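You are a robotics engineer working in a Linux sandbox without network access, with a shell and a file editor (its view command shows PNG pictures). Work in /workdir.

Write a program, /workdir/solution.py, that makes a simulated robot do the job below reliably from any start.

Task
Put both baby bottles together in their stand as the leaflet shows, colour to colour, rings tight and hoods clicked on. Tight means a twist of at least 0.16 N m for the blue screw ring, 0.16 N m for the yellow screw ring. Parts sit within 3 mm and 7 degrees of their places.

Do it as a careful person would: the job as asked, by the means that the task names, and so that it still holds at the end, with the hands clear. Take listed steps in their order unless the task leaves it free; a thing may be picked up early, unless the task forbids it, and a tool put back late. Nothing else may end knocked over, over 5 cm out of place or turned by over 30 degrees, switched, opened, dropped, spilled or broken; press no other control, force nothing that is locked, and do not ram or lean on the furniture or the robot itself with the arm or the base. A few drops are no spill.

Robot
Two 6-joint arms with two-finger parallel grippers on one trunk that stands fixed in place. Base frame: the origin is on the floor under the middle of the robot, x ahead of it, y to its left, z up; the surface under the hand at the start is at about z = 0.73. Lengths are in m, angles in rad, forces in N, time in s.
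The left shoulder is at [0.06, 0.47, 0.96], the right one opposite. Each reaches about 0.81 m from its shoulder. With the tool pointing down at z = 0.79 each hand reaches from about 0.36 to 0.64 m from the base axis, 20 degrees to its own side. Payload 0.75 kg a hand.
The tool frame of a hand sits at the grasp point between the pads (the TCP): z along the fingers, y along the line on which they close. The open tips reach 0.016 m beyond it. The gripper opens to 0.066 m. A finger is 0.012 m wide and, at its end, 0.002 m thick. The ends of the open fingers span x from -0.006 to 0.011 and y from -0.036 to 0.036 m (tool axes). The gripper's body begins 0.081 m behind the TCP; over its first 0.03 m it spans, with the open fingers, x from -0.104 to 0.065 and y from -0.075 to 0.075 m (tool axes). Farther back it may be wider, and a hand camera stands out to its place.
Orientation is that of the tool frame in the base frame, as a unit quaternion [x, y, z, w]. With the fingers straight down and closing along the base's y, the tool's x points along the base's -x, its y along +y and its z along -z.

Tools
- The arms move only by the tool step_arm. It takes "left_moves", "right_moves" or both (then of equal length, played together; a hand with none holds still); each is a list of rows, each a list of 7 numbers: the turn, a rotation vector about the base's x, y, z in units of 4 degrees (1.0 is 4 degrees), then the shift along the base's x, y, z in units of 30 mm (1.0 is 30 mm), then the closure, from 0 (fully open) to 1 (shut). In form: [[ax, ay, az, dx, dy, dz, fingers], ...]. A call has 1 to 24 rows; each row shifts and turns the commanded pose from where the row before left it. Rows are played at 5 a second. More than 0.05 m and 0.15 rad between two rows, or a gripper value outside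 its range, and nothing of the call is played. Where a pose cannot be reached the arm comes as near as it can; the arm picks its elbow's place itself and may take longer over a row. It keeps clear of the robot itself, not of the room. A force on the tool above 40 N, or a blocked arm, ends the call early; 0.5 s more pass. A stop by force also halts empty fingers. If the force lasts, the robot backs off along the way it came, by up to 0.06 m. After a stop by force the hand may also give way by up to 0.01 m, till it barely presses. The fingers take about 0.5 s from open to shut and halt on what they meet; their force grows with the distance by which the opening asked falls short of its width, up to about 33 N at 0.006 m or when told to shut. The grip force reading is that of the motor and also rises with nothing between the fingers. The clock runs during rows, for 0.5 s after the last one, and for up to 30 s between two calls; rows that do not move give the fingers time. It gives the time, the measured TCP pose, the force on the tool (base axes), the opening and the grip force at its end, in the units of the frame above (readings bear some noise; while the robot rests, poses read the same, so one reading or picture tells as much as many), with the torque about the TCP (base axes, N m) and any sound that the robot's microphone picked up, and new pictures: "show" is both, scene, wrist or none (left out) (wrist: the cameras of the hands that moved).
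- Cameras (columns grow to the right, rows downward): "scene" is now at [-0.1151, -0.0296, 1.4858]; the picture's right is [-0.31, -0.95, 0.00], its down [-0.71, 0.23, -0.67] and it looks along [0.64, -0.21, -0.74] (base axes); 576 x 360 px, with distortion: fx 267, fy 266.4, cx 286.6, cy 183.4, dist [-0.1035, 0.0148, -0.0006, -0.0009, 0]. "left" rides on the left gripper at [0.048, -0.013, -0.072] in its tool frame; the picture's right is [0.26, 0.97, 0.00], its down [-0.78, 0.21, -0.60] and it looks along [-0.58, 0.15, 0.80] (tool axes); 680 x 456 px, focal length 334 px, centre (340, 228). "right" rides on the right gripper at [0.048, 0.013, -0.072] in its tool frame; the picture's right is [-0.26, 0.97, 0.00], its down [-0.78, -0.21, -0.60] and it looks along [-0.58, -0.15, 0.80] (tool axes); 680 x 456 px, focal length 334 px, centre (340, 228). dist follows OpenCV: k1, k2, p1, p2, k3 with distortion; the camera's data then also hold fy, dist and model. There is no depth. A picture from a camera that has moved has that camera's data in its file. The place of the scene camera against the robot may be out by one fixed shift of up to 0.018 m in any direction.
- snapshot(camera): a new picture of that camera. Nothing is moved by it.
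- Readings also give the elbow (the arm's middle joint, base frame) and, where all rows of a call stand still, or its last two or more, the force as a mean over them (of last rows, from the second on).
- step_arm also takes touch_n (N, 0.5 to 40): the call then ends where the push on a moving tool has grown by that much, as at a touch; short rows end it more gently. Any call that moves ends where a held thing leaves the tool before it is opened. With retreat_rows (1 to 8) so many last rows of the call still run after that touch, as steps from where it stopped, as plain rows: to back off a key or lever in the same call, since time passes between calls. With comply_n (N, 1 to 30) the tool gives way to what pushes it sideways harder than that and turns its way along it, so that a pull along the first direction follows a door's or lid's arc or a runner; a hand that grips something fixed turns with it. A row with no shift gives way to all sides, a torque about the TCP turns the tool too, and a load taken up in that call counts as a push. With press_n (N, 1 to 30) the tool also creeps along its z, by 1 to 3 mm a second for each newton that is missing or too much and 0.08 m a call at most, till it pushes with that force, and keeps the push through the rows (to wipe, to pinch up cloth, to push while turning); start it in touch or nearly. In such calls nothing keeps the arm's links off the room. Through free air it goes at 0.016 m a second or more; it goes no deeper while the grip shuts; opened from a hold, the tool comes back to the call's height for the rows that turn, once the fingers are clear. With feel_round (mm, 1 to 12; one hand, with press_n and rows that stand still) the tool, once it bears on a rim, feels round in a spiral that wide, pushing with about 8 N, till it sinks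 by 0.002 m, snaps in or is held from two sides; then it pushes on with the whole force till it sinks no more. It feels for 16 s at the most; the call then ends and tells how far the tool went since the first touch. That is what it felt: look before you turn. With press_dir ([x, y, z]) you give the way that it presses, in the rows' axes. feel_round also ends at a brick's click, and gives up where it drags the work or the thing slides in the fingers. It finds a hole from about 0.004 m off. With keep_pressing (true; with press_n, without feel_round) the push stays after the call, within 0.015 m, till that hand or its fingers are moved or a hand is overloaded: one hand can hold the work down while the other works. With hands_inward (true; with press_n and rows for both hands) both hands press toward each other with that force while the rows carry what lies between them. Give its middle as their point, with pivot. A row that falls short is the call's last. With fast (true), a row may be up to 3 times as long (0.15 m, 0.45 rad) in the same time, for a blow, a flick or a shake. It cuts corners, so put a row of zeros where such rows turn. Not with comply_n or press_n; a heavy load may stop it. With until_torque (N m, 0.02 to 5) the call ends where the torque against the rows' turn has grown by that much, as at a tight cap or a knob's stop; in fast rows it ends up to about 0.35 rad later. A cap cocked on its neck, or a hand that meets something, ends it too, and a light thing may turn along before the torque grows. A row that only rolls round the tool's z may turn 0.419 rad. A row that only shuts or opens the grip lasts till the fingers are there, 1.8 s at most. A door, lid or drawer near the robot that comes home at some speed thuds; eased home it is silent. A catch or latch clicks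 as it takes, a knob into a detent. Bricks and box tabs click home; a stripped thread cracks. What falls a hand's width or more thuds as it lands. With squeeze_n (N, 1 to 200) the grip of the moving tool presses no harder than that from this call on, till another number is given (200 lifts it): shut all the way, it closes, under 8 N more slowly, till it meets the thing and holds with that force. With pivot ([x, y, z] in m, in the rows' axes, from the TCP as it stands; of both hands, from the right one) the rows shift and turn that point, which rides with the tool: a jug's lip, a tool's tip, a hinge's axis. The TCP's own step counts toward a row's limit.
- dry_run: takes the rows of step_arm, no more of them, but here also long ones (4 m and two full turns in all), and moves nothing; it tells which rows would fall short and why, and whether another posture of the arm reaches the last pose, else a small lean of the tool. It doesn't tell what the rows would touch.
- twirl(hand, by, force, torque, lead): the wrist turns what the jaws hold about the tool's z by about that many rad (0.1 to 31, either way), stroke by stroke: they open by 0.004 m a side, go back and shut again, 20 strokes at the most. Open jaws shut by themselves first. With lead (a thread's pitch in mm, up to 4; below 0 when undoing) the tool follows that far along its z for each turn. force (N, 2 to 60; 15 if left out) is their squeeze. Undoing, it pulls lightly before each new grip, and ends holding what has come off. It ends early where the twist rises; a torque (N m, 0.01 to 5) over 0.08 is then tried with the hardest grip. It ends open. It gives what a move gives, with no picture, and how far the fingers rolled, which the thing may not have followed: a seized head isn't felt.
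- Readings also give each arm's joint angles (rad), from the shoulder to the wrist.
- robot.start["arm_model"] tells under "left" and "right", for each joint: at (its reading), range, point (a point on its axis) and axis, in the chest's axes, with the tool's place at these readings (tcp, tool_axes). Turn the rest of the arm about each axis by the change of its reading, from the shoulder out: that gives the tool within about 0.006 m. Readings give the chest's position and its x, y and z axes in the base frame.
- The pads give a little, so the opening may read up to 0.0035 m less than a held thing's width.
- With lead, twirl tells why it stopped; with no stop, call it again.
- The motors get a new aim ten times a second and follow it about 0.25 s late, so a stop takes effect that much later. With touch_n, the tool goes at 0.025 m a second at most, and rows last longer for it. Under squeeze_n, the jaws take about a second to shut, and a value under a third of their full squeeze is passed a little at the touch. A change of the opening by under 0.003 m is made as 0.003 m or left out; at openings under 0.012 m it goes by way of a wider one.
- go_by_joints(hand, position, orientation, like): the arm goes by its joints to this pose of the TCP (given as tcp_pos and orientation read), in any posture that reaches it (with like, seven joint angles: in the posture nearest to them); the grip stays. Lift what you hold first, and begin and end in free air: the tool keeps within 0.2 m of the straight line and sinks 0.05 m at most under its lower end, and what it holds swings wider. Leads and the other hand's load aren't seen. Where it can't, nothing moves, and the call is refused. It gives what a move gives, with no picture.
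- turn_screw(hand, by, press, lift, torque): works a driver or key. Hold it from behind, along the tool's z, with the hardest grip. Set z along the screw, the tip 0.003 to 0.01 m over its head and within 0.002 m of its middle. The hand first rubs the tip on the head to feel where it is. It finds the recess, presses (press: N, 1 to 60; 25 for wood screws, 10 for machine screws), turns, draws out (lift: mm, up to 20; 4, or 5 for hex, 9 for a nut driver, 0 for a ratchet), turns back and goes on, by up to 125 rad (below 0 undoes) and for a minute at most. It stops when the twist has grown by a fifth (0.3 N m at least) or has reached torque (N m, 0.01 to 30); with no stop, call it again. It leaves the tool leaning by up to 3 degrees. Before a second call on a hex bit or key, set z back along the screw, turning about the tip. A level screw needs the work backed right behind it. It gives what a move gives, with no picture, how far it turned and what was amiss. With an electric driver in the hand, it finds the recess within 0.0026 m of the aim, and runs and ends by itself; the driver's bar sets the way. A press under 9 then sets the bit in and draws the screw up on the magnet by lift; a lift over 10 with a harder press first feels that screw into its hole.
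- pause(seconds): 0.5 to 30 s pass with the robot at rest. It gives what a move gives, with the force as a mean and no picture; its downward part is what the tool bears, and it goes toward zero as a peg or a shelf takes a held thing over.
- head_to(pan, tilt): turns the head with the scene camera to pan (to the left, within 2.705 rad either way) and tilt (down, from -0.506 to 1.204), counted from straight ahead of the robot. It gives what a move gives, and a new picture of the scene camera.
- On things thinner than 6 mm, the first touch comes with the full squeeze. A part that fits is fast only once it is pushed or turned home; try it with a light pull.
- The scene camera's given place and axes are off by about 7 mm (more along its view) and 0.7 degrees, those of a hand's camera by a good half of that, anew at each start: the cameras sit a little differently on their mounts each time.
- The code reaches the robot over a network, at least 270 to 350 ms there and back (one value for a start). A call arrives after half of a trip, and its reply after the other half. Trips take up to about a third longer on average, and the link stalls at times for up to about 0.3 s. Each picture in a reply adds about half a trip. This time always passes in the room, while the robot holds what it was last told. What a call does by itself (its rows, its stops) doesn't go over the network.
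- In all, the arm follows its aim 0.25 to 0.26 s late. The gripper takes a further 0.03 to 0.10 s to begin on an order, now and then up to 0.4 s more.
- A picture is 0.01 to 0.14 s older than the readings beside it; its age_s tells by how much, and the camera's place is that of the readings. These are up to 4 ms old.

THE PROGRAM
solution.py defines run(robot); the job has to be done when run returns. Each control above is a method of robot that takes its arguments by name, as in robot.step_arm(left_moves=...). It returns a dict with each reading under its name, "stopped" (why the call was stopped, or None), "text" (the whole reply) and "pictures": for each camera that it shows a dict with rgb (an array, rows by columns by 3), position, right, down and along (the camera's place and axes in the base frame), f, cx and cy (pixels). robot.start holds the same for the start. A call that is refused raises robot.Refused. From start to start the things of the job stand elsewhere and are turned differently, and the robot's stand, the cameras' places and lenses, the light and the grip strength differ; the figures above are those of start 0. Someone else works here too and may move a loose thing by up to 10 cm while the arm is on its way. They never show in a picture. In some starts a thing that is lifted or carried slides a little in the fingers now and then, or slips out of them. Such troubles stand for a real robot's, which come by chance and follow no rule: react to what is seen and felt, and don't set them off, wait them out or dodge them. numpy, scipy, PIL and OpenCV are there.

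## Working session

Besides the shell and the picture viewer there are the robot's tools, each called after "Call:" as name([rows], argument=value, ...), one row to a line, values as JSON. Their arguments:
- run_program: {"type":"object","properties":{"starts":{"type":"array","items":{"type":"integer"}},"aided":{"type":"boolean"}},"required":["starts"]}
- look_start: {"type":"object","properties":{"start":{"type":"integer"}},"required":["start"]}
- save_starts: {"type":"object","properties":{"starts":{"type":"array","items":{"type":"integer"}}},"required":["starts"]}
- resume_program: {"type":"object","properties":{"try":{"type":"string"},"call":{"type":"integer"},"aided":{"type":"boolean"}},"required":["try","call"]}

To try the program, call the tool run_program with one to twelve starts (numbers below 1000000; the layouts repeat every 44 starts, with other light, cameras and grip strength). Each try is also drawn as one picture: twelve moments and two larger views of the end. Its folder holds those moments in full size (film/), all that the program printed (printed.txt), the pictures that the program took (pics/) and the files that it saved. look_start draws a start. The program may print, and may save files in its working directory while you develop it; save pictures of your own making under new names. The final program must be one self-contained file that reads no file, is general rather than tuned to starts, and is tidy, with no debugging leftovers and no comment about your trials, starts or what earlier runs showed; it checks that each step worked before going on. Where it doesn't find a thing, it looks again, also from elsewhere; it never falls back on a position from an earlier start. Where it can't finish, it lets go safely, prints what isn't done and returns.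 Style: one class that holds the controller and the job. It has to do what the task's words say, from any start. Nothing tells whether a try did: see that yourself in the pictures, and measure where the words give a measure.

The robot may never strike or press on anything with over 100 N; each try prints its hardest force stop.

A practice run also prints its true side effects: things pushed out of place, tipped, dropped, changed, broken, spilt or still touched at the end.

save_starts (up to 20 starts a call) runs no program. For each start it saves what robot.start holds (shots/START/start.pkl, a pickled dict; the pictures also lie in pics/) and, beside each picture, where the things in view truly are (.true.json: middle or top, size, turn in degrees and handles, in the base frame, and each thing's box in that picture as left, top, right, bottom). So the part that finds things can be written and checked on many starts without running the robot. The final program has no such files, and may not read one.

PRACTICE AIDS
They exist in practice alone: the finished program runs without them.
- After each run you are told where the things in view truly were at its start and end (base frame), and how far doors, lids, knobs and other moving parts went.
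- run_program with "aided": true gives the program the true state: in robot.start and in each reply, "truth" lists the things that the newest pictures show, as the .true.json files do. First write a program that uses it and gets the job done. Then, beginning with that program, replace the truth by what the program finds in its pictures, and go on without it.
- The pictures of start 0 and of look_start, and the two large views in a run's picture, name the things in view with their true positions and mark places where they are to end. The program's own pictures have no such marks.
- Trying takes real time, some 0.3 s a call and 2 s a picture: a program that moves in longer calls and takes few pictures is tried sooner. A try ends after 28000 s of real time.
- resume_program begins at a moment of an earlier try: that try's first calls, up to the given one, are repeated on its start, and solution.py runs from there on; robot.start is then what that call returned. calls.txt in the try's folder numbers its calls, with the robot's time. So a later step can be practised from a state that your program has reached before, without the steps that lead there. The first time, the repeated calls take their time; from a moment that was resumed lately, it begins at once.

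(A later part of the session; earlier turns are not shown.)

```bash
cd /workdir; ls; ls dev tmp runs | head -120; wc -l dev/*.py; cat dev/core.py
```

```text
dev
pics
runs
shots
solution.py
start0
tmp
dev:
__pycache__
ba.py
base.py
core.py
dbg.py
exp.py
kin.py
mont.py
refit.py
vis.py

runs:
002_start1
005_start0
006_start0
007_start0
008_start1
008_start10
008_start2
008_start6
009_start1
009_start10
009_start2
009_start6
010_start1
010_start10
010_start2
010_start6
011_start13
012_start13
013_start1
013_start13
014_start13
015_start13
016_start13
017_start13
018_start13
019_start13
020_start13
021_start13
022_start13
023_start13
024_start13
025_start13
026_start13
027_start13

tmp:
a.png
an.py
an2.py
an3.py
b.png
cal.pkl
cal_010_start1.pkl
cal_012_start13.pkl
k1.py
k2.py
lay.py
m.png
n.py
par.json
t1.py
t2.py
t3.py
t4.py
t5.py
v1.py
   50 dev/ba.py
   87 dev/base.py
  539 dev/core.py
   16 dev/dbg.py
   65 dev/exp.py
   47 dev/kin.py
   15 dev/mont.py
   13 dev/refit.py
  188 dev/vis.py
 1020 total
from types import SimpleNamespace

import cv2
import numpy as np
from scipy.spatial.transform import Rotation

UP = np.array([0.0, 0.0, 1.0])
TABLE_Z, BOARD_Z = 0.73, 0.74
SHOULDER = {"left": np.array([0.06, 0.47, 0.96]), "right": np.array([0.06, -0.47, 0.96])}
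UPPER_ARM, FOREARM, HAND, UPPER_ARM_BEND = 0.30594, 0.30, 0.1997, 0.1974
SAG = np.array([0, 0.013, 0.004, 0, 0, 0])
STIFFNESS = np.array([120.0, 230.0, 200.0, 25.0, 40.0, 15.0])
CALIBRATION_SPREAD = np.array([.012, .008, .008, .04, .04, .05] + [.004] * 3 + [.007] * 3 + [.007, .004, .002])
COLOURS = ("blue", "yellow", "tan", "green", "white", "dark")
SOCKET_AT = {"blue": np.array([0, 0.055, 0.008]), "yellow": np.array([0, -0.055, 0.008])}


def unit(v):
    return v / np.maximum(np.linalg.norm(v, axis=-1, keepdims=True), 1e-12)


def sigmoid(x):
    return 1 / (1 + np.exp(-np.clip(x, -30, 30)))


def turn(vector):
    return cv2.Rodrigues(np.asarray(vector, float))[0]


def turn_of(matrix):
    return Rotation.from_matrix(matrix).as_rotvec()


def about_y(a):
    c, s = np.cos(a), np.sin(a)
    return np.array([[c, 0, s], [0, 1, 0], [-s, 0, c]])


def about_z(a):
    c, s = np.cos(a), np.sin(a)
    return np.array([[c, -s, 0], [s, c, 0], [0, 0, 1]])


def turn_between(a, b):
    axis = np.cross(a, b)
    if np.linalg.norm(axis) < 1e-9:
        return np.eye(3) if a @ b > 0 else about_y(np.pi)
    return turn(unit(axis) * np.arctan2(np.linalg.norm(axis), a @ b))


def tool_axes(heading, lean):
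    """Fingers down, closing across the heading, their tips leaning along it."""
    return about_z(heading) @ about_y(np.pi - lean)


def forward(hand, q):
    waist = about_z(q[0])
    forearm = waist @ about_y(q[1] + q[2])
    axes = forearm @ about_z(q[3]) @ about_y(q[4]) @ about_z(q[5])
    elbow = SHOULDER[hand] + UPPER_ARM * waist @ about_y(q[1] + UPPER_ARM_BEND)[:, 2]
    return elbow + FOREARM * forearm[:, 2] + HAND * axes[:, 2], axes


def inverse(hand, p, axes):
    wrist = p - HAND * axes[:, 2] - SHOULDER[hand]
    d = np.clip(np.linalg.norm(wrist), 0.05, UPPER_ARM + FOREARM - 1e-6)
    waist = np.arctan2(wrist[1], wrist[0])
    slope = np.arctan2(np.hypot(wrist[0], wrist[1]), wrist[2])
    upper = slope - np.arccos((UPPER_ARM ** 2 + d * d - FOREARM ** 2) / (2 * UPPER_ARM * d))
    fore = slope + np.arccos((FOREARM ** 2 + d * d - UPPER_ARM ** 2) / (2 * FOREARM * d))
    rest = (about_z(waist) @ about_y(fore)).T @ axes
    side = 1 if rest[0, 2] >= 0 else -1
    roll = np.arctan2(side * rest[1, 2], side * rest[0, 2])
    pitch = side * np.arccos(np.clip(rest[2, 2], -1, 1))
    rest = (about_z(roll) @ about_y(pitch)).T @ rest
    shoulder = upper - UPPER_ARM_BEND
    return np.array([waist, shoulder, fore - shoulder, roll, pitch, np.arctan2(rest[1, 0], rest[0, 0])])


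def jacobian(hand, q):
    p, axes = forward(hand, q)
    moved = [forward(hand, q + d) for d in np.eye(6) * 1e-5]
    return np.column_stack([np.r_[a - p, turn_of(b @ axes.T)] for a, b in moved]) / 1e-5


def camera_mount(hand):
    side = 1 if hand == "right" else -1
    right, along = unit(np.array([-0.256 * side, 0.9666, 0])), unit(np.array([-0.5767, -0.153 * side, 0.8027]))
    down = unit(np.cross(along, right))
    return np.array([0.0485, 0.013 * side, -0.0724]), np.column_stack([np.cross(down, along), down, along])


def lathe(points, creases=()):
    """A solid of revolution from its section in mm, listed outward along the foot and then upward."""
    rz = np.array(points, float) / 1000
    sides = np.diff(rz, axis=0)
    normal = np.unwrap(np.arctan2(-sides[:, 0], sides[:, 1]))
    samples = [[*(rz[i] + t * side), normal[i]] for i, side in enumerate(sides)
               for t in np.linspace(0, 1, int(np.ceil(np.linalg.norm(side) / 0.003)) + 1)]
    radius, height = rz.max(0)
    section = np.zeros((int(height * 4000) + 4, int(radius * 4000) + 4), np.uint8)
    cv2.fillPoly(section, [np.round(rz * 64000).astype(np.int32)], 1, shift=4)
    section = cv2.erode(section, np.ones((3, 3), np.uint8), borderType=cv2.BORDER_REPLICATE) > 0
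    return SimpleNamespace(round=True, radius=radius, height=height, rz=rz, samples=np.array(samples), section=section,
                           creases=[(*rz[i], normal[i - 1], normal[i]) for i in creases])


def slab(length, width, height):
    return SimpleNamespace(round=False, half=np.array([length, width]) / 2000, height=height / 1000)


def dome(radius, base, top, until=90, power=1.0, count=7):
    angles = np.radians(np.linspace(0, until, count))
    return list(zip(radius * np.cos(angles) ** power, base + (top - base) * np.sin(angles) ** power))


SHAPES = {
    "bottle": lathe([(0, 0), (24, 0), (27, 3), (27, 89.5), (21.2, 101), (21.2, 112), (18.8, 112), (18.8, 4), (0, 4)], (5, 6)),
    "teat": lathe([(0, 0), (17, 0), (17, 6.5), (21.5, 6.5), (21.5, 9.5), (16, 9.5)] + dome(16, 18, 34.3, 69) + dome(6.2, 43.5, 49.3), (4,)),
    "ring": lathe([(22, 18), (22, 0), (27, 0), (27, 13.8), (23.8, 13.8), (23.8, 21), (16.7, 21), (16.7, 18), (22, 18)], (3, 5, 6)),
    "hood": lathe([(0, 0), (26.5, 0)] + dome(26.5, 16.5, 48.7, power=0.73, count=10)),
    "socket": lathe([(28, 0), (31.5, 0), (31.5, 30), (28, 30), (28, 0)], (2, 3)),
    "plate": slab(90, 200, 8),
    "board": slab(300, 560, 10),
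}


def hidden_by(shape, points, eye):
    """Which points the solid hides from the eye, both in the solid's frame."""
    hidden = np.zeros(len(points), bool)
    if not shape.round:
        return hidden
    length = np.linalg.norm(eye - points, axis=1)
    d = (eye - points) / length[:, None]
    a = (d[:, :2] ** 2).sum(1) + 1e-12
    b = (points[:, :2] * d[:, :2]).sum(1)
    root = b * b - a * ((points[:, :2] ** 2).sum(1) - shape.radius ** 2)
    half = np.sqrt(np.maximum(root, 0))
    rise = np.where(abs(d[:, 2]) < 1e-9, 1e-9, d[:, 2])
    low, high = np.sort([-points[:, 2] / rise, (shape.height - points[:, 2]) / rise], axis=0)
    enter = np.maximum(np.maximum((-b - half) / a, low), 0.0008)
    leave = np.minimum(np.minimum((half - b) / a, high), length)
    k = np.flatnonzero((root > 0) & (leave > enter))
    if len(k):
        steps = enter[k, None] + (leave - enter)[k, None] * np.linspace(0, 1, 40)
        at = points[k, None] + steps[..., None] * d[k, None]
        r = np.minimum((np.hypot(at[..., 0], at[..., 1]) * 4000 + 0.5).astype(int), shape.section.shape[1] - 1)
        z = (at[..., 2] * 4000 + 0.5).astype(int)
        hidden[k] = (shape.section[np.clip(z, 0, shape.section.shape[0] - 1), r] & (z > 0)).any(1)
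    return hidden


def slab_contour(shape, eye):
    points, normals = [], []
    for axis in (0, 1):
        for side in (-1, 1):
            if side * eye[axis] < shape.half[axis]:
                along = np.arange(0.008 - shape.half[1 - axis], shape.half[1 - axis] - 0.007, 0.006)
                edge = np.full((len(along), 3), shape.height)
                edge[:, axis], edge[:, 1 - axis] = side * shape.half[axis], along
                normal = unit(np.cross(np.eye(3)[1 - axis], edge - eye))
                points.append(edge)
                normals.append(normal * np.sign(normal[:, axis] * side)[:, None])
    points = np.vstack(points)
    return points, np.vstack(normals), np.ones(len(points), bool)


def contour(shape, eye, count=60):
    """Edge points as the eye sees them, the normals of their planes of sight, and which are silhouette."""
    if not shape.round:
        return slab_contour(shape, eye)
    distance, bearing = max(np.hypot(eye[0], eye[1]), 1e-6), np.arctan2(eye[1], eye[0])
    r, z, angle = shape.samples.T
    nr, nz = np.cos(angle), np.sin(angle)
    phi = (np.arange(count) + 0.5) * 2 * np.pi / count - np.pi
    facing = nr[:, None] * (distance * np.cos(phi) - r[:, None]) + (nz * (eye[2] - z))[:, None]
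    step = np.hypot(np.diff(r), np.diff(z))
    i, j = np.nonzero((facing[:-1] * facing[1:] < 0) & ((step < 1e-9) & (np.diff(angle) > 0))[:, None])
    t = facing[i, j] / (facing[i, j] - facing[i + 1, j])
    cosine = (nr * r - nz * (eye[2] - z)) / np.maximum(nr * distance, 1e-9)
    k = np.flatnonzero((abs(cosine) < 1) & (np.r_[0, step] > 1e-9))
    at = np.r_[i, k, k]
    around = np.r_[phi[j], np.arccos(cosine[k]), -np.arccos(cosine[k])] + bearing
    outward = np.r_[nr[i] * (1 - t) + nr[i + 1] * t, nr[k], nr[k]]
    upward = np.r_[nz[i] * (1 - t) + nz[i + 1] * t, nz[k], nz[k]]
    points = [np.c_[r[at] * np.cos(around), r[at] * np.sin(around), z[at]]]
    normals = [unit(np.c_[outward * np.cos(around), outward * np.sin(around), upward])]
    for radius, height, *faces in shape.creases:
        seen = [np.cos(a) * (distance * np.cos(phi) - radius) + np.sin(a) * (eye[2] - height) > 0 for a in faces]
        around = phi[seen[0] & seen[1]] + bearing
        circle = np.c_[radius * np.cos(around), radius * np.sin(around), np.full(len(around), height)]
        points.append(circle)
        normals.append(unit(np.cross(np.cross(UP, circle), circle - eye)))
    silhouette = np.arange(sum(map(len, points))) < len(at)
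    points, normals = np.vstack(points), np.vstack(normals)
    k = ~hidden_by(shape, points + normals * silhouette[:, None] * 0.0002, eye)
    return points[k], normals[k], silhouette[k]


def make_thing(kind, colour, p, axes=np.eye(3)):
    if kind == "stand":
        pieces = [(SHAPES["plate"], "white", np.zeros(3))] + [(SHAPES["socket"], c, at) for c, at in SOCKET_AT.items()]
    else:
        pieces = [(SHAPES[kind], colour, np.zeros(3))]
    return SimpleNamespace(kind=kind, colour=colour, p=np.array(p, float), R=np.array(axes), pieces=pieces,
                           shape=pieces[0][0], name=f"{colour} {kind}", prior=None)


def set_prior(thing, shift, tilt, p=None, axes=None):
    """What is expected of a thing's pose before a picture is looked at: spreads in m and rad."""
    spread = np.r_[np.broadcast_to(shift, 3), tilt, tilt, 1e-3 if thing.shape.round else 0.05]
    thing.prior = ((thing.p if p is None else p).copy(), (thing.R if axes is None else axes).copy(), spread)


def colour_maps(rgb):
    """How much each pixel looks like each of COLOURS, once the light's cast is taken out."""
    smooth = cv2.GaussianBlur(rgb.astype(np.float32), (0, 0), 1.0)
    logs, light = np.log(smooth + 5), smooth.mean(2)
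    red, blue = logs[..., 0] - logs[..., 1], logs[..., 2] - logs[..., 1]
    grey = (abs(red - 0.03) < 0.13) & (abs(blue + 0.1) < 0.14)
    grey &= light > 0.6 * np.percentile(light, 97)
    cast = (np.median(red[grey]), np.median(blue[grey])) if grey.sum() > 2000 else (0.03, -0.1)
    red, blue = red - np.float32(cast[0]), blue - np.float32(cast[1])
    light = light / np.float32(np.percentile(light[grey], 70) if grey.sum() > 2000 else 125)
    vivid = sigmoid((np.hypot(red, blue) - 0.2) / 0.03) * sigmoid((light - 0.13) / 0.015)
    maps = [sigmoid((blue - red - 0.3) / 0.04) * sigmoid((blue - 0.04) / 0.03),
            sigmoid((-blue - 0.44) / 0.04) * sigmoid((red + 0.06) / 0.03),
            sigmoid((red - 0.11) / 0.015) * sigmoid((blue + 0.48) / 0.03) * sigmoid((-blue - 0.17) / 0.03),
            sigmoid((-red - 0.17) / 0.03) * sigmoid((-0.03 - blue) / 0.03),
            sigmoid((light - 0.5) / 0.05) * (1 - vivid),
            sigmoid((0.32 - light) / 0.025) * (1 - vivid)]
    return np.array(maps, np.float32), np.dstack([red, blue, light])


def project(view, points):
    local = (points - view.p) @ view.R
    return local[..., :2] / np.maximum(local[..., 2:], 1e-3) * view.f + view.centre


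def likeness(view, colour, pixels):
    """The colour map(s) at these pixels; outside the picture all counts as hidden."""
    x, y = np.rint(pixels[..., 0]).astype(int), np.rint(pixels[..., 1]).astype(int)
    height, width = view.maps.shape[1:]
    inside = (x >= 0) & (y >= 0) & (x < width) & (y < height)
    value = view.maps[colour, np.clip(y, 0, height - 1), np.clip(x, 0, width - 1)]
    return np.where(inside, value, np.equal(colour, DARK))


DARK = COLOURS.index("dark")


def outline(view, thing, others=(), count=60):
    """The edges of a thing that the view should show, less what the others hide."""
    eye = (view.p - thing.p) @ thing.R
    parts = []
    for shape, colour, offset in thing.pieces:
        points, normals, silhouette = contour(shape, eye - offset, count)
        parts.append((points + offset, normals, silhouette, np.full(len(points), COLOURS.index(colour))))
    points, normals, silhouette, colour = (np.concatenate(x) for x in zip(*parts))
    world = points @ thing.R.T + thing.p
    pixels = project(view, world)
    size = np.array(view.maps.shape[:0:-1])
    k = (pixels > 3).all(1) & (pixels < size - 4).all(1) & ((world - view.p) @ view.R[:, 2] > 0.02)
    for other in others:
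        for shape, shade, offset in other.pieces:
            free = k & (colour != COLOURS.index(shade)) if other is thing else k
            if shape.round and free.any():
                k[free] = ~hidden_by(shape, (world[free] - other.p) @ other.R - offset, (view.p - other.p) @ other.R - offset)
    return SimpleNamespace(points=points[k], pixels=pixels[k], silhouette=silhouette[k], colour=colour[k],
                           normals=unit((normals[k] @ thing.R.T @ view.R)[:, :2]))


def match_edges(view, thing, others, span):
    """Looks across each expected edge, span pixels either way, for the edge in the picture."""
    line = outline(view, thing, others)
    if not len(line.points):
        return None
    step = 0.5 if span <= 4 else 1.0
    offsets = np.arange(-span - step, span + step + 0.01, step)
    across, along = line.normals[:, None], line.normals[:, None, ::-1] * [-1, 1]
    at = line.pixels[:, None] + offsets[:, None] * across
    inner, outer = (sum(cv2.remap(view.image, (at + d * across + k * along).astype(np.float32), None, cv2.INTER_LINEAR,
                                  borderMode=cv2.BORDER_REPLICATE) for k in (-1.5, 0, 1.5)) / 3 for d in (-0.8, 0.8))
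    slope = np.linalg.norm(inner - outer, axis=2)
    contrast = slope / (np.linalg.norm(inner + outer, axis=2) / 2 + 30)
    own_inside, own_outside = (likeness(view, line.colour[:, None], at + d * across) for d in (-2.5, 2.5))
    clear = 1 - likeness(view, DARK, at + 3 * across)
    plausible = own_inside * np.where(line.silhouette[:, None], (1 - 0.6 * own_outside) * clear, own_outside)
    peak = np.zeros(slope.shape, bool)
    peak[:, 1:-1] = (slope[:, 1:-1] >= slope[:, :-2]) & (slope[:, 1:-1] > slope[:, 2:])
    score = peak * plausible * np.minimum(contrast / 0.12, 1 + contrast) * np.exp(-0.5 * (offsets / span) ** 2)
    i, j = np.arange(len(at)), np.clip(score.argmax(1), 1, len(offsets) - 2)
    before, top, after = slope[i, j - 1], slope[i, j], slope[i, j + 1]
    shift = offsets[j] + step * np.clip(0.5 * (before - after) / np.minimum(before - 2 * top + after, -1e-6), -0.5, 0.5)
    k = score[i, j] > 0.12
    visible = line.silhouette & (likeness(view, DARK, line.pixels + 3 * line.normals) < 0.5)
    weights = np.minimum(score[i, j], 1)[k]
    return SimpleNamespace(view=view, thing=thing, points=line.points[k], normals=line.normals[k], scale=span / 4,
                           pixels=(line.pixels + shift[:, None] * line.normals)[k], silhouette=line.silhouette[k],
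                           weights=weights * 4 / max(1, np.sqrt(weights.sum() / 12)) / max(1, span / 2) ** 2,
                           expected=visible.sum(), confirmed=(visible & k & (abs(shift) < 1.5)).sum())


def match_blob(view, thing, others, span):
    """The shift in the picture at which the thing's silhouette best encloses its colour."""
    line = outline(view, thing, others, 32)
    k = line.silhouette & (line.colour < 3)
    if k.sum() < 12:
        return None
    steps = np.arange(-span, span + 1, 2 if span < 45 else 3)
    shifts = np.stack(np.meshgrid(steps, steps), -1).reshape(-1, 1, 2)
    inner, outer = (line.pixels[k] + d * line.normals[k] + shifts for d in (-3, 3))
    score = ((likeness(view, line.colour[k], inner) - likeness(view, line.colour[k], outer))
             * (1 - likeness(view, DARK, outer))).mean(1)
    best = np.argmax(score - 0.05 * (shifts[:, 0] ** 2).sum(1) / span ** 2)
    if score[best] < 0.25:
        return None
    middle = line.points[k].mean(0)
    pixel = project(view, middle @ thing.R.T + thing.p) + shifts[best, 0]
    return SimpleNamespace(view=view, thing=thing, points=np.array([middle] * 2), normals=np.eye(2), scale=4.0,
                           pixels=np.array([pixel] * 2), weights=np.full(2, score[best] / 4), score=score[best])


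def twist_equations(match):
    """Normal equations of a match for a shift and a turn of its thing about the base's origin."""
    view, thing = match.view, match.thing
    world = match.points @ thing.R.T + thing.p
    local = (world - view.p) @ view.R
    miss = ((project(view, world) - match.pixels) * match.normals).sum(1)
    depth = np.maximum(local[:, 2:], 0.01)
    gradient = np.c_[match.normals, -(match.normals * local[:, :2] / depth).sum(1)] * view.f / depth @ view.R.T
    rows = np.c_[gradient, np.cross(world, gradient)]
    weights = match.weights / (1 + (miss / match.scale) ** 2)
    return (rows.T * weights) @ rows, rows.T @ (weights * miss)


def twist_about(p, axes):
    """Maps a shift of p and a turn about the given axes there to a twist about the origin."""
    return np.block([[np.eye(3), np.cross(p, axes.T).T], [np.zeros((3, 3)), axes]])


class BottleJob:
    def __init__(self, robot):
        self.robot = robot
        self.reading = robot.start
        self.arms = {hand: SimpleNamespace(calibration=np.zeros(15), aim=forward(hand, self.joints(hand) - SAG),
                                           closure=0.0, load=None) for hand in SHOULDER}
        self.things = []

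    # Kinematics

    def joints(self, hand):
        axes = Rotation.from_quat(self.reading[hand + "_orientation"]).as_matrix()
        return inverse(hand, np.array(self.reading[hand + "_tcp_pos"]), axes)

    def tool(self, hand, q=None, calibration=None):
        """The true pose of the tool at these joint readings."""
        c = self.arms[hand].calibration if calibration is None else calibration
        p, axes = forward(hand, (self.joints(hand) if q is None else q) + c[:6])
        return p + c[12:], axes

    def camera(self, hand, q, calibration=None):
        c = self.arms[hand].calibration if calibration is None else calibration
        p, axes = self.tool(hand, q, c)
        offset, mount = camera_mount(hand)
        return p + axes @ (offset + c[6:9]), axes @ turn(c[9:12]) @ mount

    def joints_for(self, hand, p, axes):
        c = self.arms[hand].calibration
        return inverse(hand, p - c[12:], axes) - c[:6]

    # Motion

    def command_for(self, hand, q, press=0.0):
        """The pose to ask for so that the soft joints rest at q and press down with that force."""
        give = jacobian(hand, q)[2] * press / STIFFNESS if press else 0
        return forward(hand, q - SAG - give)

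    def follow(self, hand, path, rest=0, press=0.0, **options):
        """Plays joint waypoints; False where the call was cut short."""
        arm, rows = self.arms[hand], []
        for q, force in zip(path, np.broadcast_to(press, len(path))):
            (p0, axes0), arm.aim = arm.aim, self.command_for(hand, q, force)
            rows.append(np.r_[np.degrees(turn_of(arm.aim[1] @ axes0.T)) / 4, (arm.aim[0] - p0) / 0.03, arm.closure].tolist())
        rows += [[0.0] * 6 + [arm.closure]] * rest
        for first in range(0, len(rows), 24):
            self.reading = self.robot.step_arm(**{hand + "_moves": rows[first:first + 24]}, **options)
            if self.reading["stopped"] or "out of reach" in self.reading["text"]:
                arm.aim = forward(hand, self.joints(hand))
                return False
        return True

    def trim(self, hand, p, axes, point=np.zeros(3), gain=1.0):
        """Takes the tool's miss of a pose as an error of the command; gives the miss at a point of the tool."""
        arm = self.arms[hand]
        now, now_axes = self.tool(hand)
        miss = p + axes @ point - now - now_axes @ point
        rotation = turn_of(axes @ now_axes.T)
        rotation *= gain * (np.linalg.norm(rotation) > 0.012)
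        arm.aim = arm.aim[0] - gain * miss + np.cross(rotation, axes @ point), turn(-rotation) @ arm.aim[1]
        return miss

    def line(self, hand, p, axes, step=0.03, start=None):
        """Joint waypoints along a straight line of the tool."""
        p0, axes0 = start or self.tool(hand)
        rotation = turn_of(axes @ axes0.T)
        count = int(max(1, np.ceil(np.linalg.norm(p - p0) / step), np.ceil(np.linalg.norm(rotation) / 0.1)))
        return [self.joints_for(hand, p0 + (p - p0) * t, turn(rotation * t) @ axes0)
                for t in np.arange(1, count + 1) / count]

    def sweep(self, hand, q, start=None):
        """Joint waypoints along a straight line of the joints."""
        start = self.joints(hand) if start is None else start
        poses = [forward(hand, start + (q - start) * t) for t in np.linspace(0, 1, 9)]
        need = max(max(np.linalg.norm(b[0] - a[0]) / 0.03, np.linalg.norm(turn_of(b[1] @ a[1].T)) / 0.11)
                   for a, b in zip(poses, poses[1:]))
        count = int(np.ceil(8 * need)) or 1
        return [start + (q - start) * (i + 1) / count for i in range(count)]

    def settle(self, hand, p, axes, point=np.zeros(3), within=0.0007, tries=5):
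        """Comes down to a pose, always the same way, and trims the command until a point of the tool is in place."""
        arm = self.arms[hand]
        aside = unit(np.cross(UP, p - SHOULDER[hand])) * 0.01
        corner = p + 0.014 * UP, axes
        for attempt in range(tries):
            path = self.line(hand, p + 0.024 * UP + aside, axes, 0.015)
            path += path[-1:] + self.line(hand, *corner, 0.004, (p + 0.024 * UP + aside, axes)) + self.line(hand, p, axes, 0.0025, corner)
            self.follow(hand, path, rest=1)
            miss = self.trim(hand, p, axes, point, 0)
            tilt = np.linalg.norm(turn_of(axes @ self.tool(hand)[1].T))
            self.note(f"   settle {attempt} miss {np.round(miss * 1000, 1)} {tilt:.3f}")
            if np.linalg.norm(miss[:2]) < within and abs(miss[2]) < 0.003 and tilt < 0.02:
                arm.aim = arm.aim[0] - miss * UP, arm.aim[1]
                break
            self.trim(hand, p, axes, point, 0.7 if attempt else 1.0)
        return np.linalg.norm(miss[:2])

    def grip(self, hand, closure, **options):
        self.arms[hand].closure = closure
        self.follow(hand, [], rest=1, **options)
        return self.reading[hand + "_gripper_width"]

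    # Seeing

    def view(self, hand, picture=None):
        if picture is None and hand == "scene":
            picture = self.robot.snapshot(camera=hand)["pictures"][hand]
        elif picture is None:
            self.follow(hand, [], rest=1, show="wrist")
            picture = self.reading["pictures"][hand]
        rgb = np.asarray(picture["rgb"])
        view = SimpleNamespace(hand=hand, f=picture["f"], centre=np.array([picture["cx"], picture["cy"]]) - 0.5, error=np.zeros(6))
        given = np.array(picture["position"]), Rotation.from_matrix(
            np.column_stack([picture["right"], picture["down"], picture["along"]])).as_matrix()
        if hand == "scene":
            lens = np.array([[view.f, 0, view.centre[0]], [0, picture.get("fy", view.f), view.centre[1]], [0, 0, 1]])
            view.f, view.centre = view.f * 2, np.array(rgb.shape[1::-1]) - 0.5
            straight = np.array([[view.f, 0, view.centre[0]], [0, view.f, view.centre[1]], [0, 0, 1]])
            lookup = cv2.initUndistortRectifyMap(lens, np.array(picture.get("dist", np.zeros(5)), float), None, straight,
                                                 (2 * rgb.shape[1], 2 * rgb.shape[0]), cv2.CV_32FC1)
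            rgb = cv2.remap(rgb, *lookup, cv2.INTER_CUBIC)
            view.given = given
        else:
            view.q = inverse(hand, np.array(self.reading[hand + "_tcp_pos"]), given[1] @ camera_mount(hand)[1].T)
        view.rgb = rgb
        view.image = cv2.GaussianBlur(rgb.astype(np.float32), (0, 0), 0.7)
        view.maps, view.tone = colour_maps(rgb)
        self.aim_view(view)
        return view

    def aim_view(self, view):
        p, axes = view.given if view.hand == "scene" else self.camera(view.hand, view.q)
        view.p, view.R = p + view.error[:3], turn(view.error[3:]) @ axes

    def adjust(self, matches, things, calibrate=(), slack=(0.0003, 0.001)):
        """One Gauss-Newton step on the things' poses, the views' own errors and the named arms' calibration."""
        matches = [m for m in matches if m is not None and len(m.points)]
        views = list({id(m.view): m.view for m in matches}.values())
        column, spreads, misses = {}, [], []

        def add(key, spread, miss):
            column[key] = slice(len(spreads), len(spreads) + len(spread))
            spreads.extend(spread)
            misses.extend(miss)

        for hand in calibrate:
            add(hand, CALIBRATION_SPREAD, self.arms[hand].calibration)
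        for thing in things:
            p, axes, spread = thing.prior
            rotation = turn_of(turn_between(axes[:, 2], thing.R[:, 2]) if thing.shape.round else thing.R @ axes.T)
            add(id(thing), spread, np.r_[thing.p - p, rotation @ thing.R])
        for view in views:
            add(id(view), np.repeat((0.015, 0.015) if view.hand == "scene" else slack, 3), view.error)
        normal = np.diag(np.array(spreads) ** -2.0)
        gradient = normal @ misses
        motions = {}
        for view in views:
            motion = np.zeros((6, len(spreads)))
            motion[:, column[id(view)]] = np.eye(6)
            if view.hand in calibrate:
                p, axes = self.camera(view.hand, view.q)
                for i, d in enumerate(np.eye(15) * 1e-5):
                    moved, turned = self.camera(view.hand, view.q, self.arms[view.hand].calibration + d)
                    motion[:, column[view.hand].start + i] = np.r_[moved - p, turn_of(turned @ axes.T)] / 1e-5
            motions[id(view)] = twist_about(view.p, np.eye(3)) @ motion
        for match in matches:
            motion = -motions[id(match.view)]
            if id(match.thing) in column:
                motion[:, column[id(match.thing)]] = twist_about(match.thing.p, match.thing.R)
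            square, slope = twist_equations(match)
            normal += motion.T @ square @ motion
            gradient += motion.T @ slope
        covariance = np.linalg.inv(normal)
        step = -covariance @ gradient
        for hand in calibrate:
            self.arms[hand].calibration = self.arms[hand].calibration + step[column[hand]]
            self.arms[hand].doubt = np.sqrt(np.diag(covariance))[column[hand]]
        for thing in things:
            change = step[column[id(thing)]]
            thing.p, thing.R = thing.p + change[:3], thing.R @ turn(change[3:])
            thing.doubt = np.sqrt(np.diag(covariance))[column[id(thing)]]
        for view in views:
            view.error = view.error + step[column[id(view)]]
            self.aim_view(view)

    def fit(self, views, things, spans=(10, 7, 4, 3, 2, 2), fixed=(), calibrate=()):
        """Fits the things to the pictures' edges; gives each one's confirmed share of outline."""
        for span in spans:
            matches = [match_edges(view, thing, self.things, span) for view in views for thing in [*things, *fixed]]
            for _ in range(3):
                self.adjust(matches, things, calibrate)
            for view in views:
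                self.aim_view(view)
        own = [[m for m in matches if m is not None and m.thing is thing] for thing in things]
        return [sum(m.confirmed for m in ms) / max(30, sum(m.expected for m in ms)) for ms in own]

    def note(self, text):
        with open("notes.txt", "a") as f:
            print(text, file=f)
```

```bash
cd /workdir; cat dev/exp.py; cat dev/dbg.py; cat dev/mont.py; cat tmp/v1.py; cat tmp/n.py; cat tmp/lay.py; cat solution.py
```

```text
from core import *
import pickle, time
np.set_printoptions(linewidth=200,suppress=True)
def A(*x): return np.array(x,float)
class Exp(BottleJob):
    def load(s,f):
        d=pickle.load(open(f,'rb'))
        for h in SHOULDER: s.arms[h].calibration=d[h]
        s.things=d['things']
        for h in SHOULDER:
            if h+'_arm' in d: s.arms[h]=d[h+'_arm']
        s.views=[]
    def follow(s,h,*a,**kw):
        ok=super().follow(h,*a,**kw); s.__dict__.setdefault('log',[]).append((h,ok,s.arms[h].aim,{k:v for k,v in s.reading.items() if k not in('pictures',)})); return ok
    def dump(s,f):
        pickle.dump({h:a.calibration for h,a in s.arms.items()}|{h+'_arm':a for h,a in s.arms.items()}|{'things':s.things},open(f,'wb'))
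    def get(s,name,near=None):
        c=[t for t in s.things if t.name==name]
        return c[0] if near is None else min(c,key=lambda t:np.linalg.norm(t.p[:2]-near))
    def say(s,h,tag=''):
        r=s.reading; p,R=s.tool(h)
        extra=[l for l in r['text'].split('\n') if l and not l.startswith(('left_','right_','chest','head','t:','pictures','truth')) and 'joints allow' not in l]
        s.note(f"{tag} t={r['t']} {h} p{np.round(p*1000,1)} z{np.round(R[:,2],3)} q5 {s.joints(h)[5]:.2f} F{r[h+'_ft_force']} T{r[h+'_ft_torque']} w{r[h+'_gripper_width']} gf{r[h+'_finger_force']} {extra}")
    def truth(s,*names):
        for t in s.reading.get('truth',[]):
            if any(t['name'].endswith(n) for n in names): s.note(f"      TRUE {t['name']} {t['centre']} yaw {t['yaw']} tilt {t['tilt']} z {t['foot_top_z']} "+str({k:v for k,v in t.items() if k not in('name','centre','yaw','tilt','foot_top_z','box','size')}))
    def radial(s,h,p): return np.arctan2(p[1]-SHOULDER[h][1],p[0]-SHOULDER[h][0])
    def goj(s,h,p,R,**kw):
        ok=s.follow(h,s.sweep(h,s.joints_for(h,np.array(p),R)),**kw); assert ok,s.reading['text']
    def gbj(s,h,p,R):
        q=s.joints_for(h,np.array(p),R)-SAG; p,R=forward(h,q); sg=-1 if h=='left' else 1
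        s.reading=s.robot.go_by_joints(hand=h,position=p.tolist(),orientation=Rotation.from_matrix(R).as_quat().tolist(),like=[float(x) for x in (sg*q[0],q[1],0,q[2],sg*q[3],q[4],sg*q[5])])
        s.arms[h].aim=(p,R)
    def gol(s,h,p,R,step=0.03,**kw):
        return s.follow(h,s.line(h,np.array(p),R,step),**kw)
    def look(s,h,tag=''):
        v=s.view(h); v.tag=tag; v.truth=s.reading.get('truth'); v.width=s.reading.get(h+'_gripper_width')
        s.views.append(v); return v
    def pick(J,h,t,dz,force,clear,R=None):
        R=tool_axes(J.radial(h,t.p),0) if R is None else R
        up=t.p+UP*(t.shape.height+0.025)
        J.goj(h,[*up[:2],0.97],R); J.gol(h,up,R); J.say(h,'above')
        v=J.look(h,'above'); set_prior(t,[.01,.01,.0005],.003); old=t.p.copy(); J.note(f'fit {J.fit([v],[t])} {np.round((t.p-old)*1000,1)}')
        J.settle(h,t.p+UP*(t.shape.height+0.02),R)
        J.gol(h,t.p+UP*dz,R,0.004); J.say(h,'down'); J.look(h,'at')
        J.grip(h,1.0,squeeze_n=force); J.say(h,'grip'); J.look(h,'grip')
        p,Rt=J.tool(h); rel=(Rt.T@(t.p-p),Rt.T@t.R)
        J.gol(h,A(*p[:2],clear+dz),R,0.02); J.say(h,'lift')
        return rel
    def inhand(J,h,t,rel,tilt=.02):
        v=J.look(h,'held'); p,Rt=J.tool(h,v.q); t.p,t.R=p+Rt@rel[0],Rt@rel[1]
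        set_prior(t,.002,tilt); q=J.fit([v],[t],spans=(16,10,7,4,3,2,2))
        new=(Rt.T@(t.p-p),Rt.T@t.R); J.note(f'held {q} {np.round(rel[0]*1000,1)} -> {np.round(new[0]*1000,1)} axis {np.round(rel[1][:,2],3)} -> {np.round(new[1][:,2],3)} doubt {np.round(t.doubt*1000,1)}')
        return new
    def save(s):
        pickle.dump([SimpleNamespace(**{k:x for k,x in vars(v).items() if k not in('image','maps','tone')}) for v in s.views],open('views.pkl','wb'))
        s.dump('state.pkl'); pickle.dump(getattr(s,'log',[]),open('log.pkl','wb'))
def revive(v):
    v.image=cv2.GaussianBlur(v.rgb.astype(np.float32),(0,0),0.7); v.maps,v.tone=colour_maps(v.rgb); return v
def tr(J,h='left',names=('yellow baby bottle','yellow screw ring','bottle stand'),keep=False):
    J.look(h); s=''
    if not keep: J.views.pop()
    for t in J.reading['truth']:
        if t['name'] in names: s+=f"  {t['name'][-6:]} {t['centre']} y{t['yaw']} t{t['tilt']} z{t['foot_top_z']}"
    J.note('        '+s)
from core import *
import pickle
np.set_printoptions(linewidth=200,suppress=True)
def draw(v,things,s=1,gain=1.4):
    im=np.clip(cv2.resize(v.rgb[...,::-1],None,fx=s,fy=s,interpolation=cv2.INTER_CUBIC)*gain,0,255).astype(np.uint8)
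    for t in things:
        l=outline(v,t,things)
        for p,k in zip((l.pixels+.5)*s-.5,l.silhouette): cv2.circle(im,tuple(np.round(p*8).astype(int)),6,(0,0,255) if k else (255,0,255),-1,shift=3)
    return im
def from_truth(truth):
    out=[]
    for t in truth:
        n=t['name'].split(); c=t['centre']
        if n[-1]=='leaflet': continue
        out.append(make_thing(n[-1],{'teat':'tan','stand':'white'}.get(n[-1],n[0]),[c[0],c[1],t['foot_top_z'][0]]))
    return out
import sys, cv2, numpy as np
def mont(files,out='/workdir/tmp/m.png',cols=3,scale=1.0,flip=True,gain=1.4,labels=None):
    ims=[]
    for i,f in enumerate(files):
        im=cv2.imread(f) if isinstance(f,str) else f
        if flip and im.shape[1]==680: im=im[::-1,::-1]
        im=cv2.resize(im,(int(680*scale),int(456*scale)),interpolation=cv2.INTER_AREA if scale<1 else cv2.INTER_CUBIC)
        im=np.clip(im*gain,0,255).astype(np.uint8)
        lab=labels[i] if labels else (f.split('/')[-1] if isinstance(f,str) else '')
        cv2.putText(im,lab,(5,15),0,0.5,(0,255,255),1)
        ims.append(im)
    while len(ims)%cols: ims.append(np.zeros_like(ims[0]))
    cv2.imwrite(out,np.vstack([np.hstack(ims[i:i+cols]) for i in range(0,len(ims),cols)]))
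if __name__=='__main__':
    mont(sys.argv[3:],cols=int(sys.argv[1]),scale=float(sys.argv[2]))
import sys; sys.path.insert(0,'dev')
from exp import *; from dbg import draw; from mont import mont
V=pickle.load(open(f'runs/{sys.argv[1]}/views.pkl','rb'))
V=eval('V['+sys.argv[2]+']')
ims=[]
for v in V:
    im=v.rgb[::-1,::-1,::-1]
    c=(340,250) if v.hand=='right' else (340,330)
    s=140 if v.hand=='right' else 90
    if len(sys.argv)>3 and v.hand=='left': c=(int(sys.argv[3]),int(sys.argv[4]))
    ims.append(cv2.resize(im[c[1]-s:c[1]+s,c[0]-int(s*1.49):c[0]+int(s*1.49)],(680,456),interpolation=cv2.INTER_CUBIC))
mont(ims,cols=3 if len(ims)<7 else 4,scale=.7,flip=False,labels=[v.tag+' '+v.hand for v in V])
import sys,re,glob
f=sorted(glob.glob('runs/*'))[-1]+'/notes.txt' if len(sys.argv)<2 else sys.argv[1]
for l in open(f):
    l=l.rstrip()
    m=re.search(r'bottle \[(.*?)\] y(\S+) t(\S+).*ring \[(.*?)\] y(\S+) t(\S+) z(\[.*?\])',l)
    if m: print(f"  || b {m[1]} y{m[2]} t{m[3]} r {m[4]} t{m[6]} rel {(float(m[5])-float(m[2]))%360:.0f}",end='')
    elif 'settle' in l: pass
    else: print(); print(re.sub(r' t=\S+ \w+| z\[.*?\]| \[\]','',l),end='')
import json, glob, pickle, numpy as np
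def truth(i):
    out={}
    for c in ['scene','left','right']:
        for t in json.load(open(f'shots/{i}/pics/000_{c}.true.json'))['things']:
            key=(t['name'],tuple(t['centre']))
            out[key]=t
    return list(out.values())
if __name__=='__main__':
  for i in range(48):
    ts=truth(i)
    d=pickle.load(open(f'shots/{i}/start.pkl','rb'))
    s=''
    for t in sorted(ts,key=lambda t:t['name']):
        n=''.join(w[0] for w in t['name'].split())
        s+=f"{n}({t['centre'][0]:.2f},{t['centre'][1]:.2f}"+(f",z{t['foot_top_z'][0]}" if n in('gdb',) else '')+(f",{t['yaw']:.0f}" if n in ('bs','bl') else '')+(' T%d'%t['tilt'] if t['tilt'] and n!='bl' else '')+") "
    print(i,s)
import sys; sys.path.insert(0,'/workdir/dev')
from exp import *
def run(robot):
    J=Exp(robot); J.load('/workdir/runs/025_start13/state.pkl')
    for h in SHOULDER: J.arms[h].aim=forward(h,J.joints(h)-SAG)
    try: go(J)
    finally: J.save()
def go(J):
    h='right'; p,R=J.tool(h)
    c=A(.3955,-.123,.869); hd=J.radial(h,c)
    J.gol(h,p+UP*.06,R); J.gol(h,c+UP*.06,tool_axes(hd,0))
    RL=tool_axes(-1.0,1.48); g=A(c[0],c[1],.82)
    J.gbj('left',g-RL[:,2]*.08+UP*.08,RL); J.settle('left',g-RL[:,2]*.06,RL); J.gol('left',g+RL[:,2]*.006,RL,.004); J.say('left','at')
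    J.grip('left',1,squeeze_n=200); J.say('left','holds')
    r=J.get('yellow ring'); r.p=A(c[0],c[1],.8495); J.things=[r]
    Q=lambda a: J.joints_for(h,c,tool_axes(hd+a,0))
    def info():
        J.look('left'); J.views.pop(); T={t['name']:t for t in J.reading['truth']}
        if 'yellow screw ring' not in T: J.look(h); J.views.pop(); T={t['name']:t for t in J.reading['truth']}
        a,b=T['yellow screw ring'],T['yellow baby bottle']
        return f"rel {(a['yaw']-b['yaw'])%360:.0f} b {b['yaw']} z {a['centre'][2]}"
    for stroke in range(4):
        J.gol(h,c+UP*.03,tool_axes(hd+.5,0)); v=J.look(h); set_prior(r,[.006,.006,.001],.02); q=J.fit([v],[r],spans=(24,16,10,7,4,3,2)); c[:2]=r.p[:2]; J.note(f'fit {q} {r.p}')
        J.settle(h,c,tool_axes(hd+.5,0)); J.grip(h,1,squeeze_n=200); a=.5
        while a>-.5:
            st=.1 if abs(J.reading['right_ft_torque'][2])<.2 else .03
            a-=st; J.follow(h,[Q(a)],press=2); t=J.reading['text']; T=J.reading['right_ft_torque'][2]; i=info()
            J.note(f'{a:.2f} T {T} {J.reading["right_ft_torque"][2]} w {J.reading["right_gripper_width"]} {i} '+' '.join(l for l in t.split('\n') if 'sound' in l or 'crack' in l))
            if 'crack' in t: return
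        J.grip(h,0)
```

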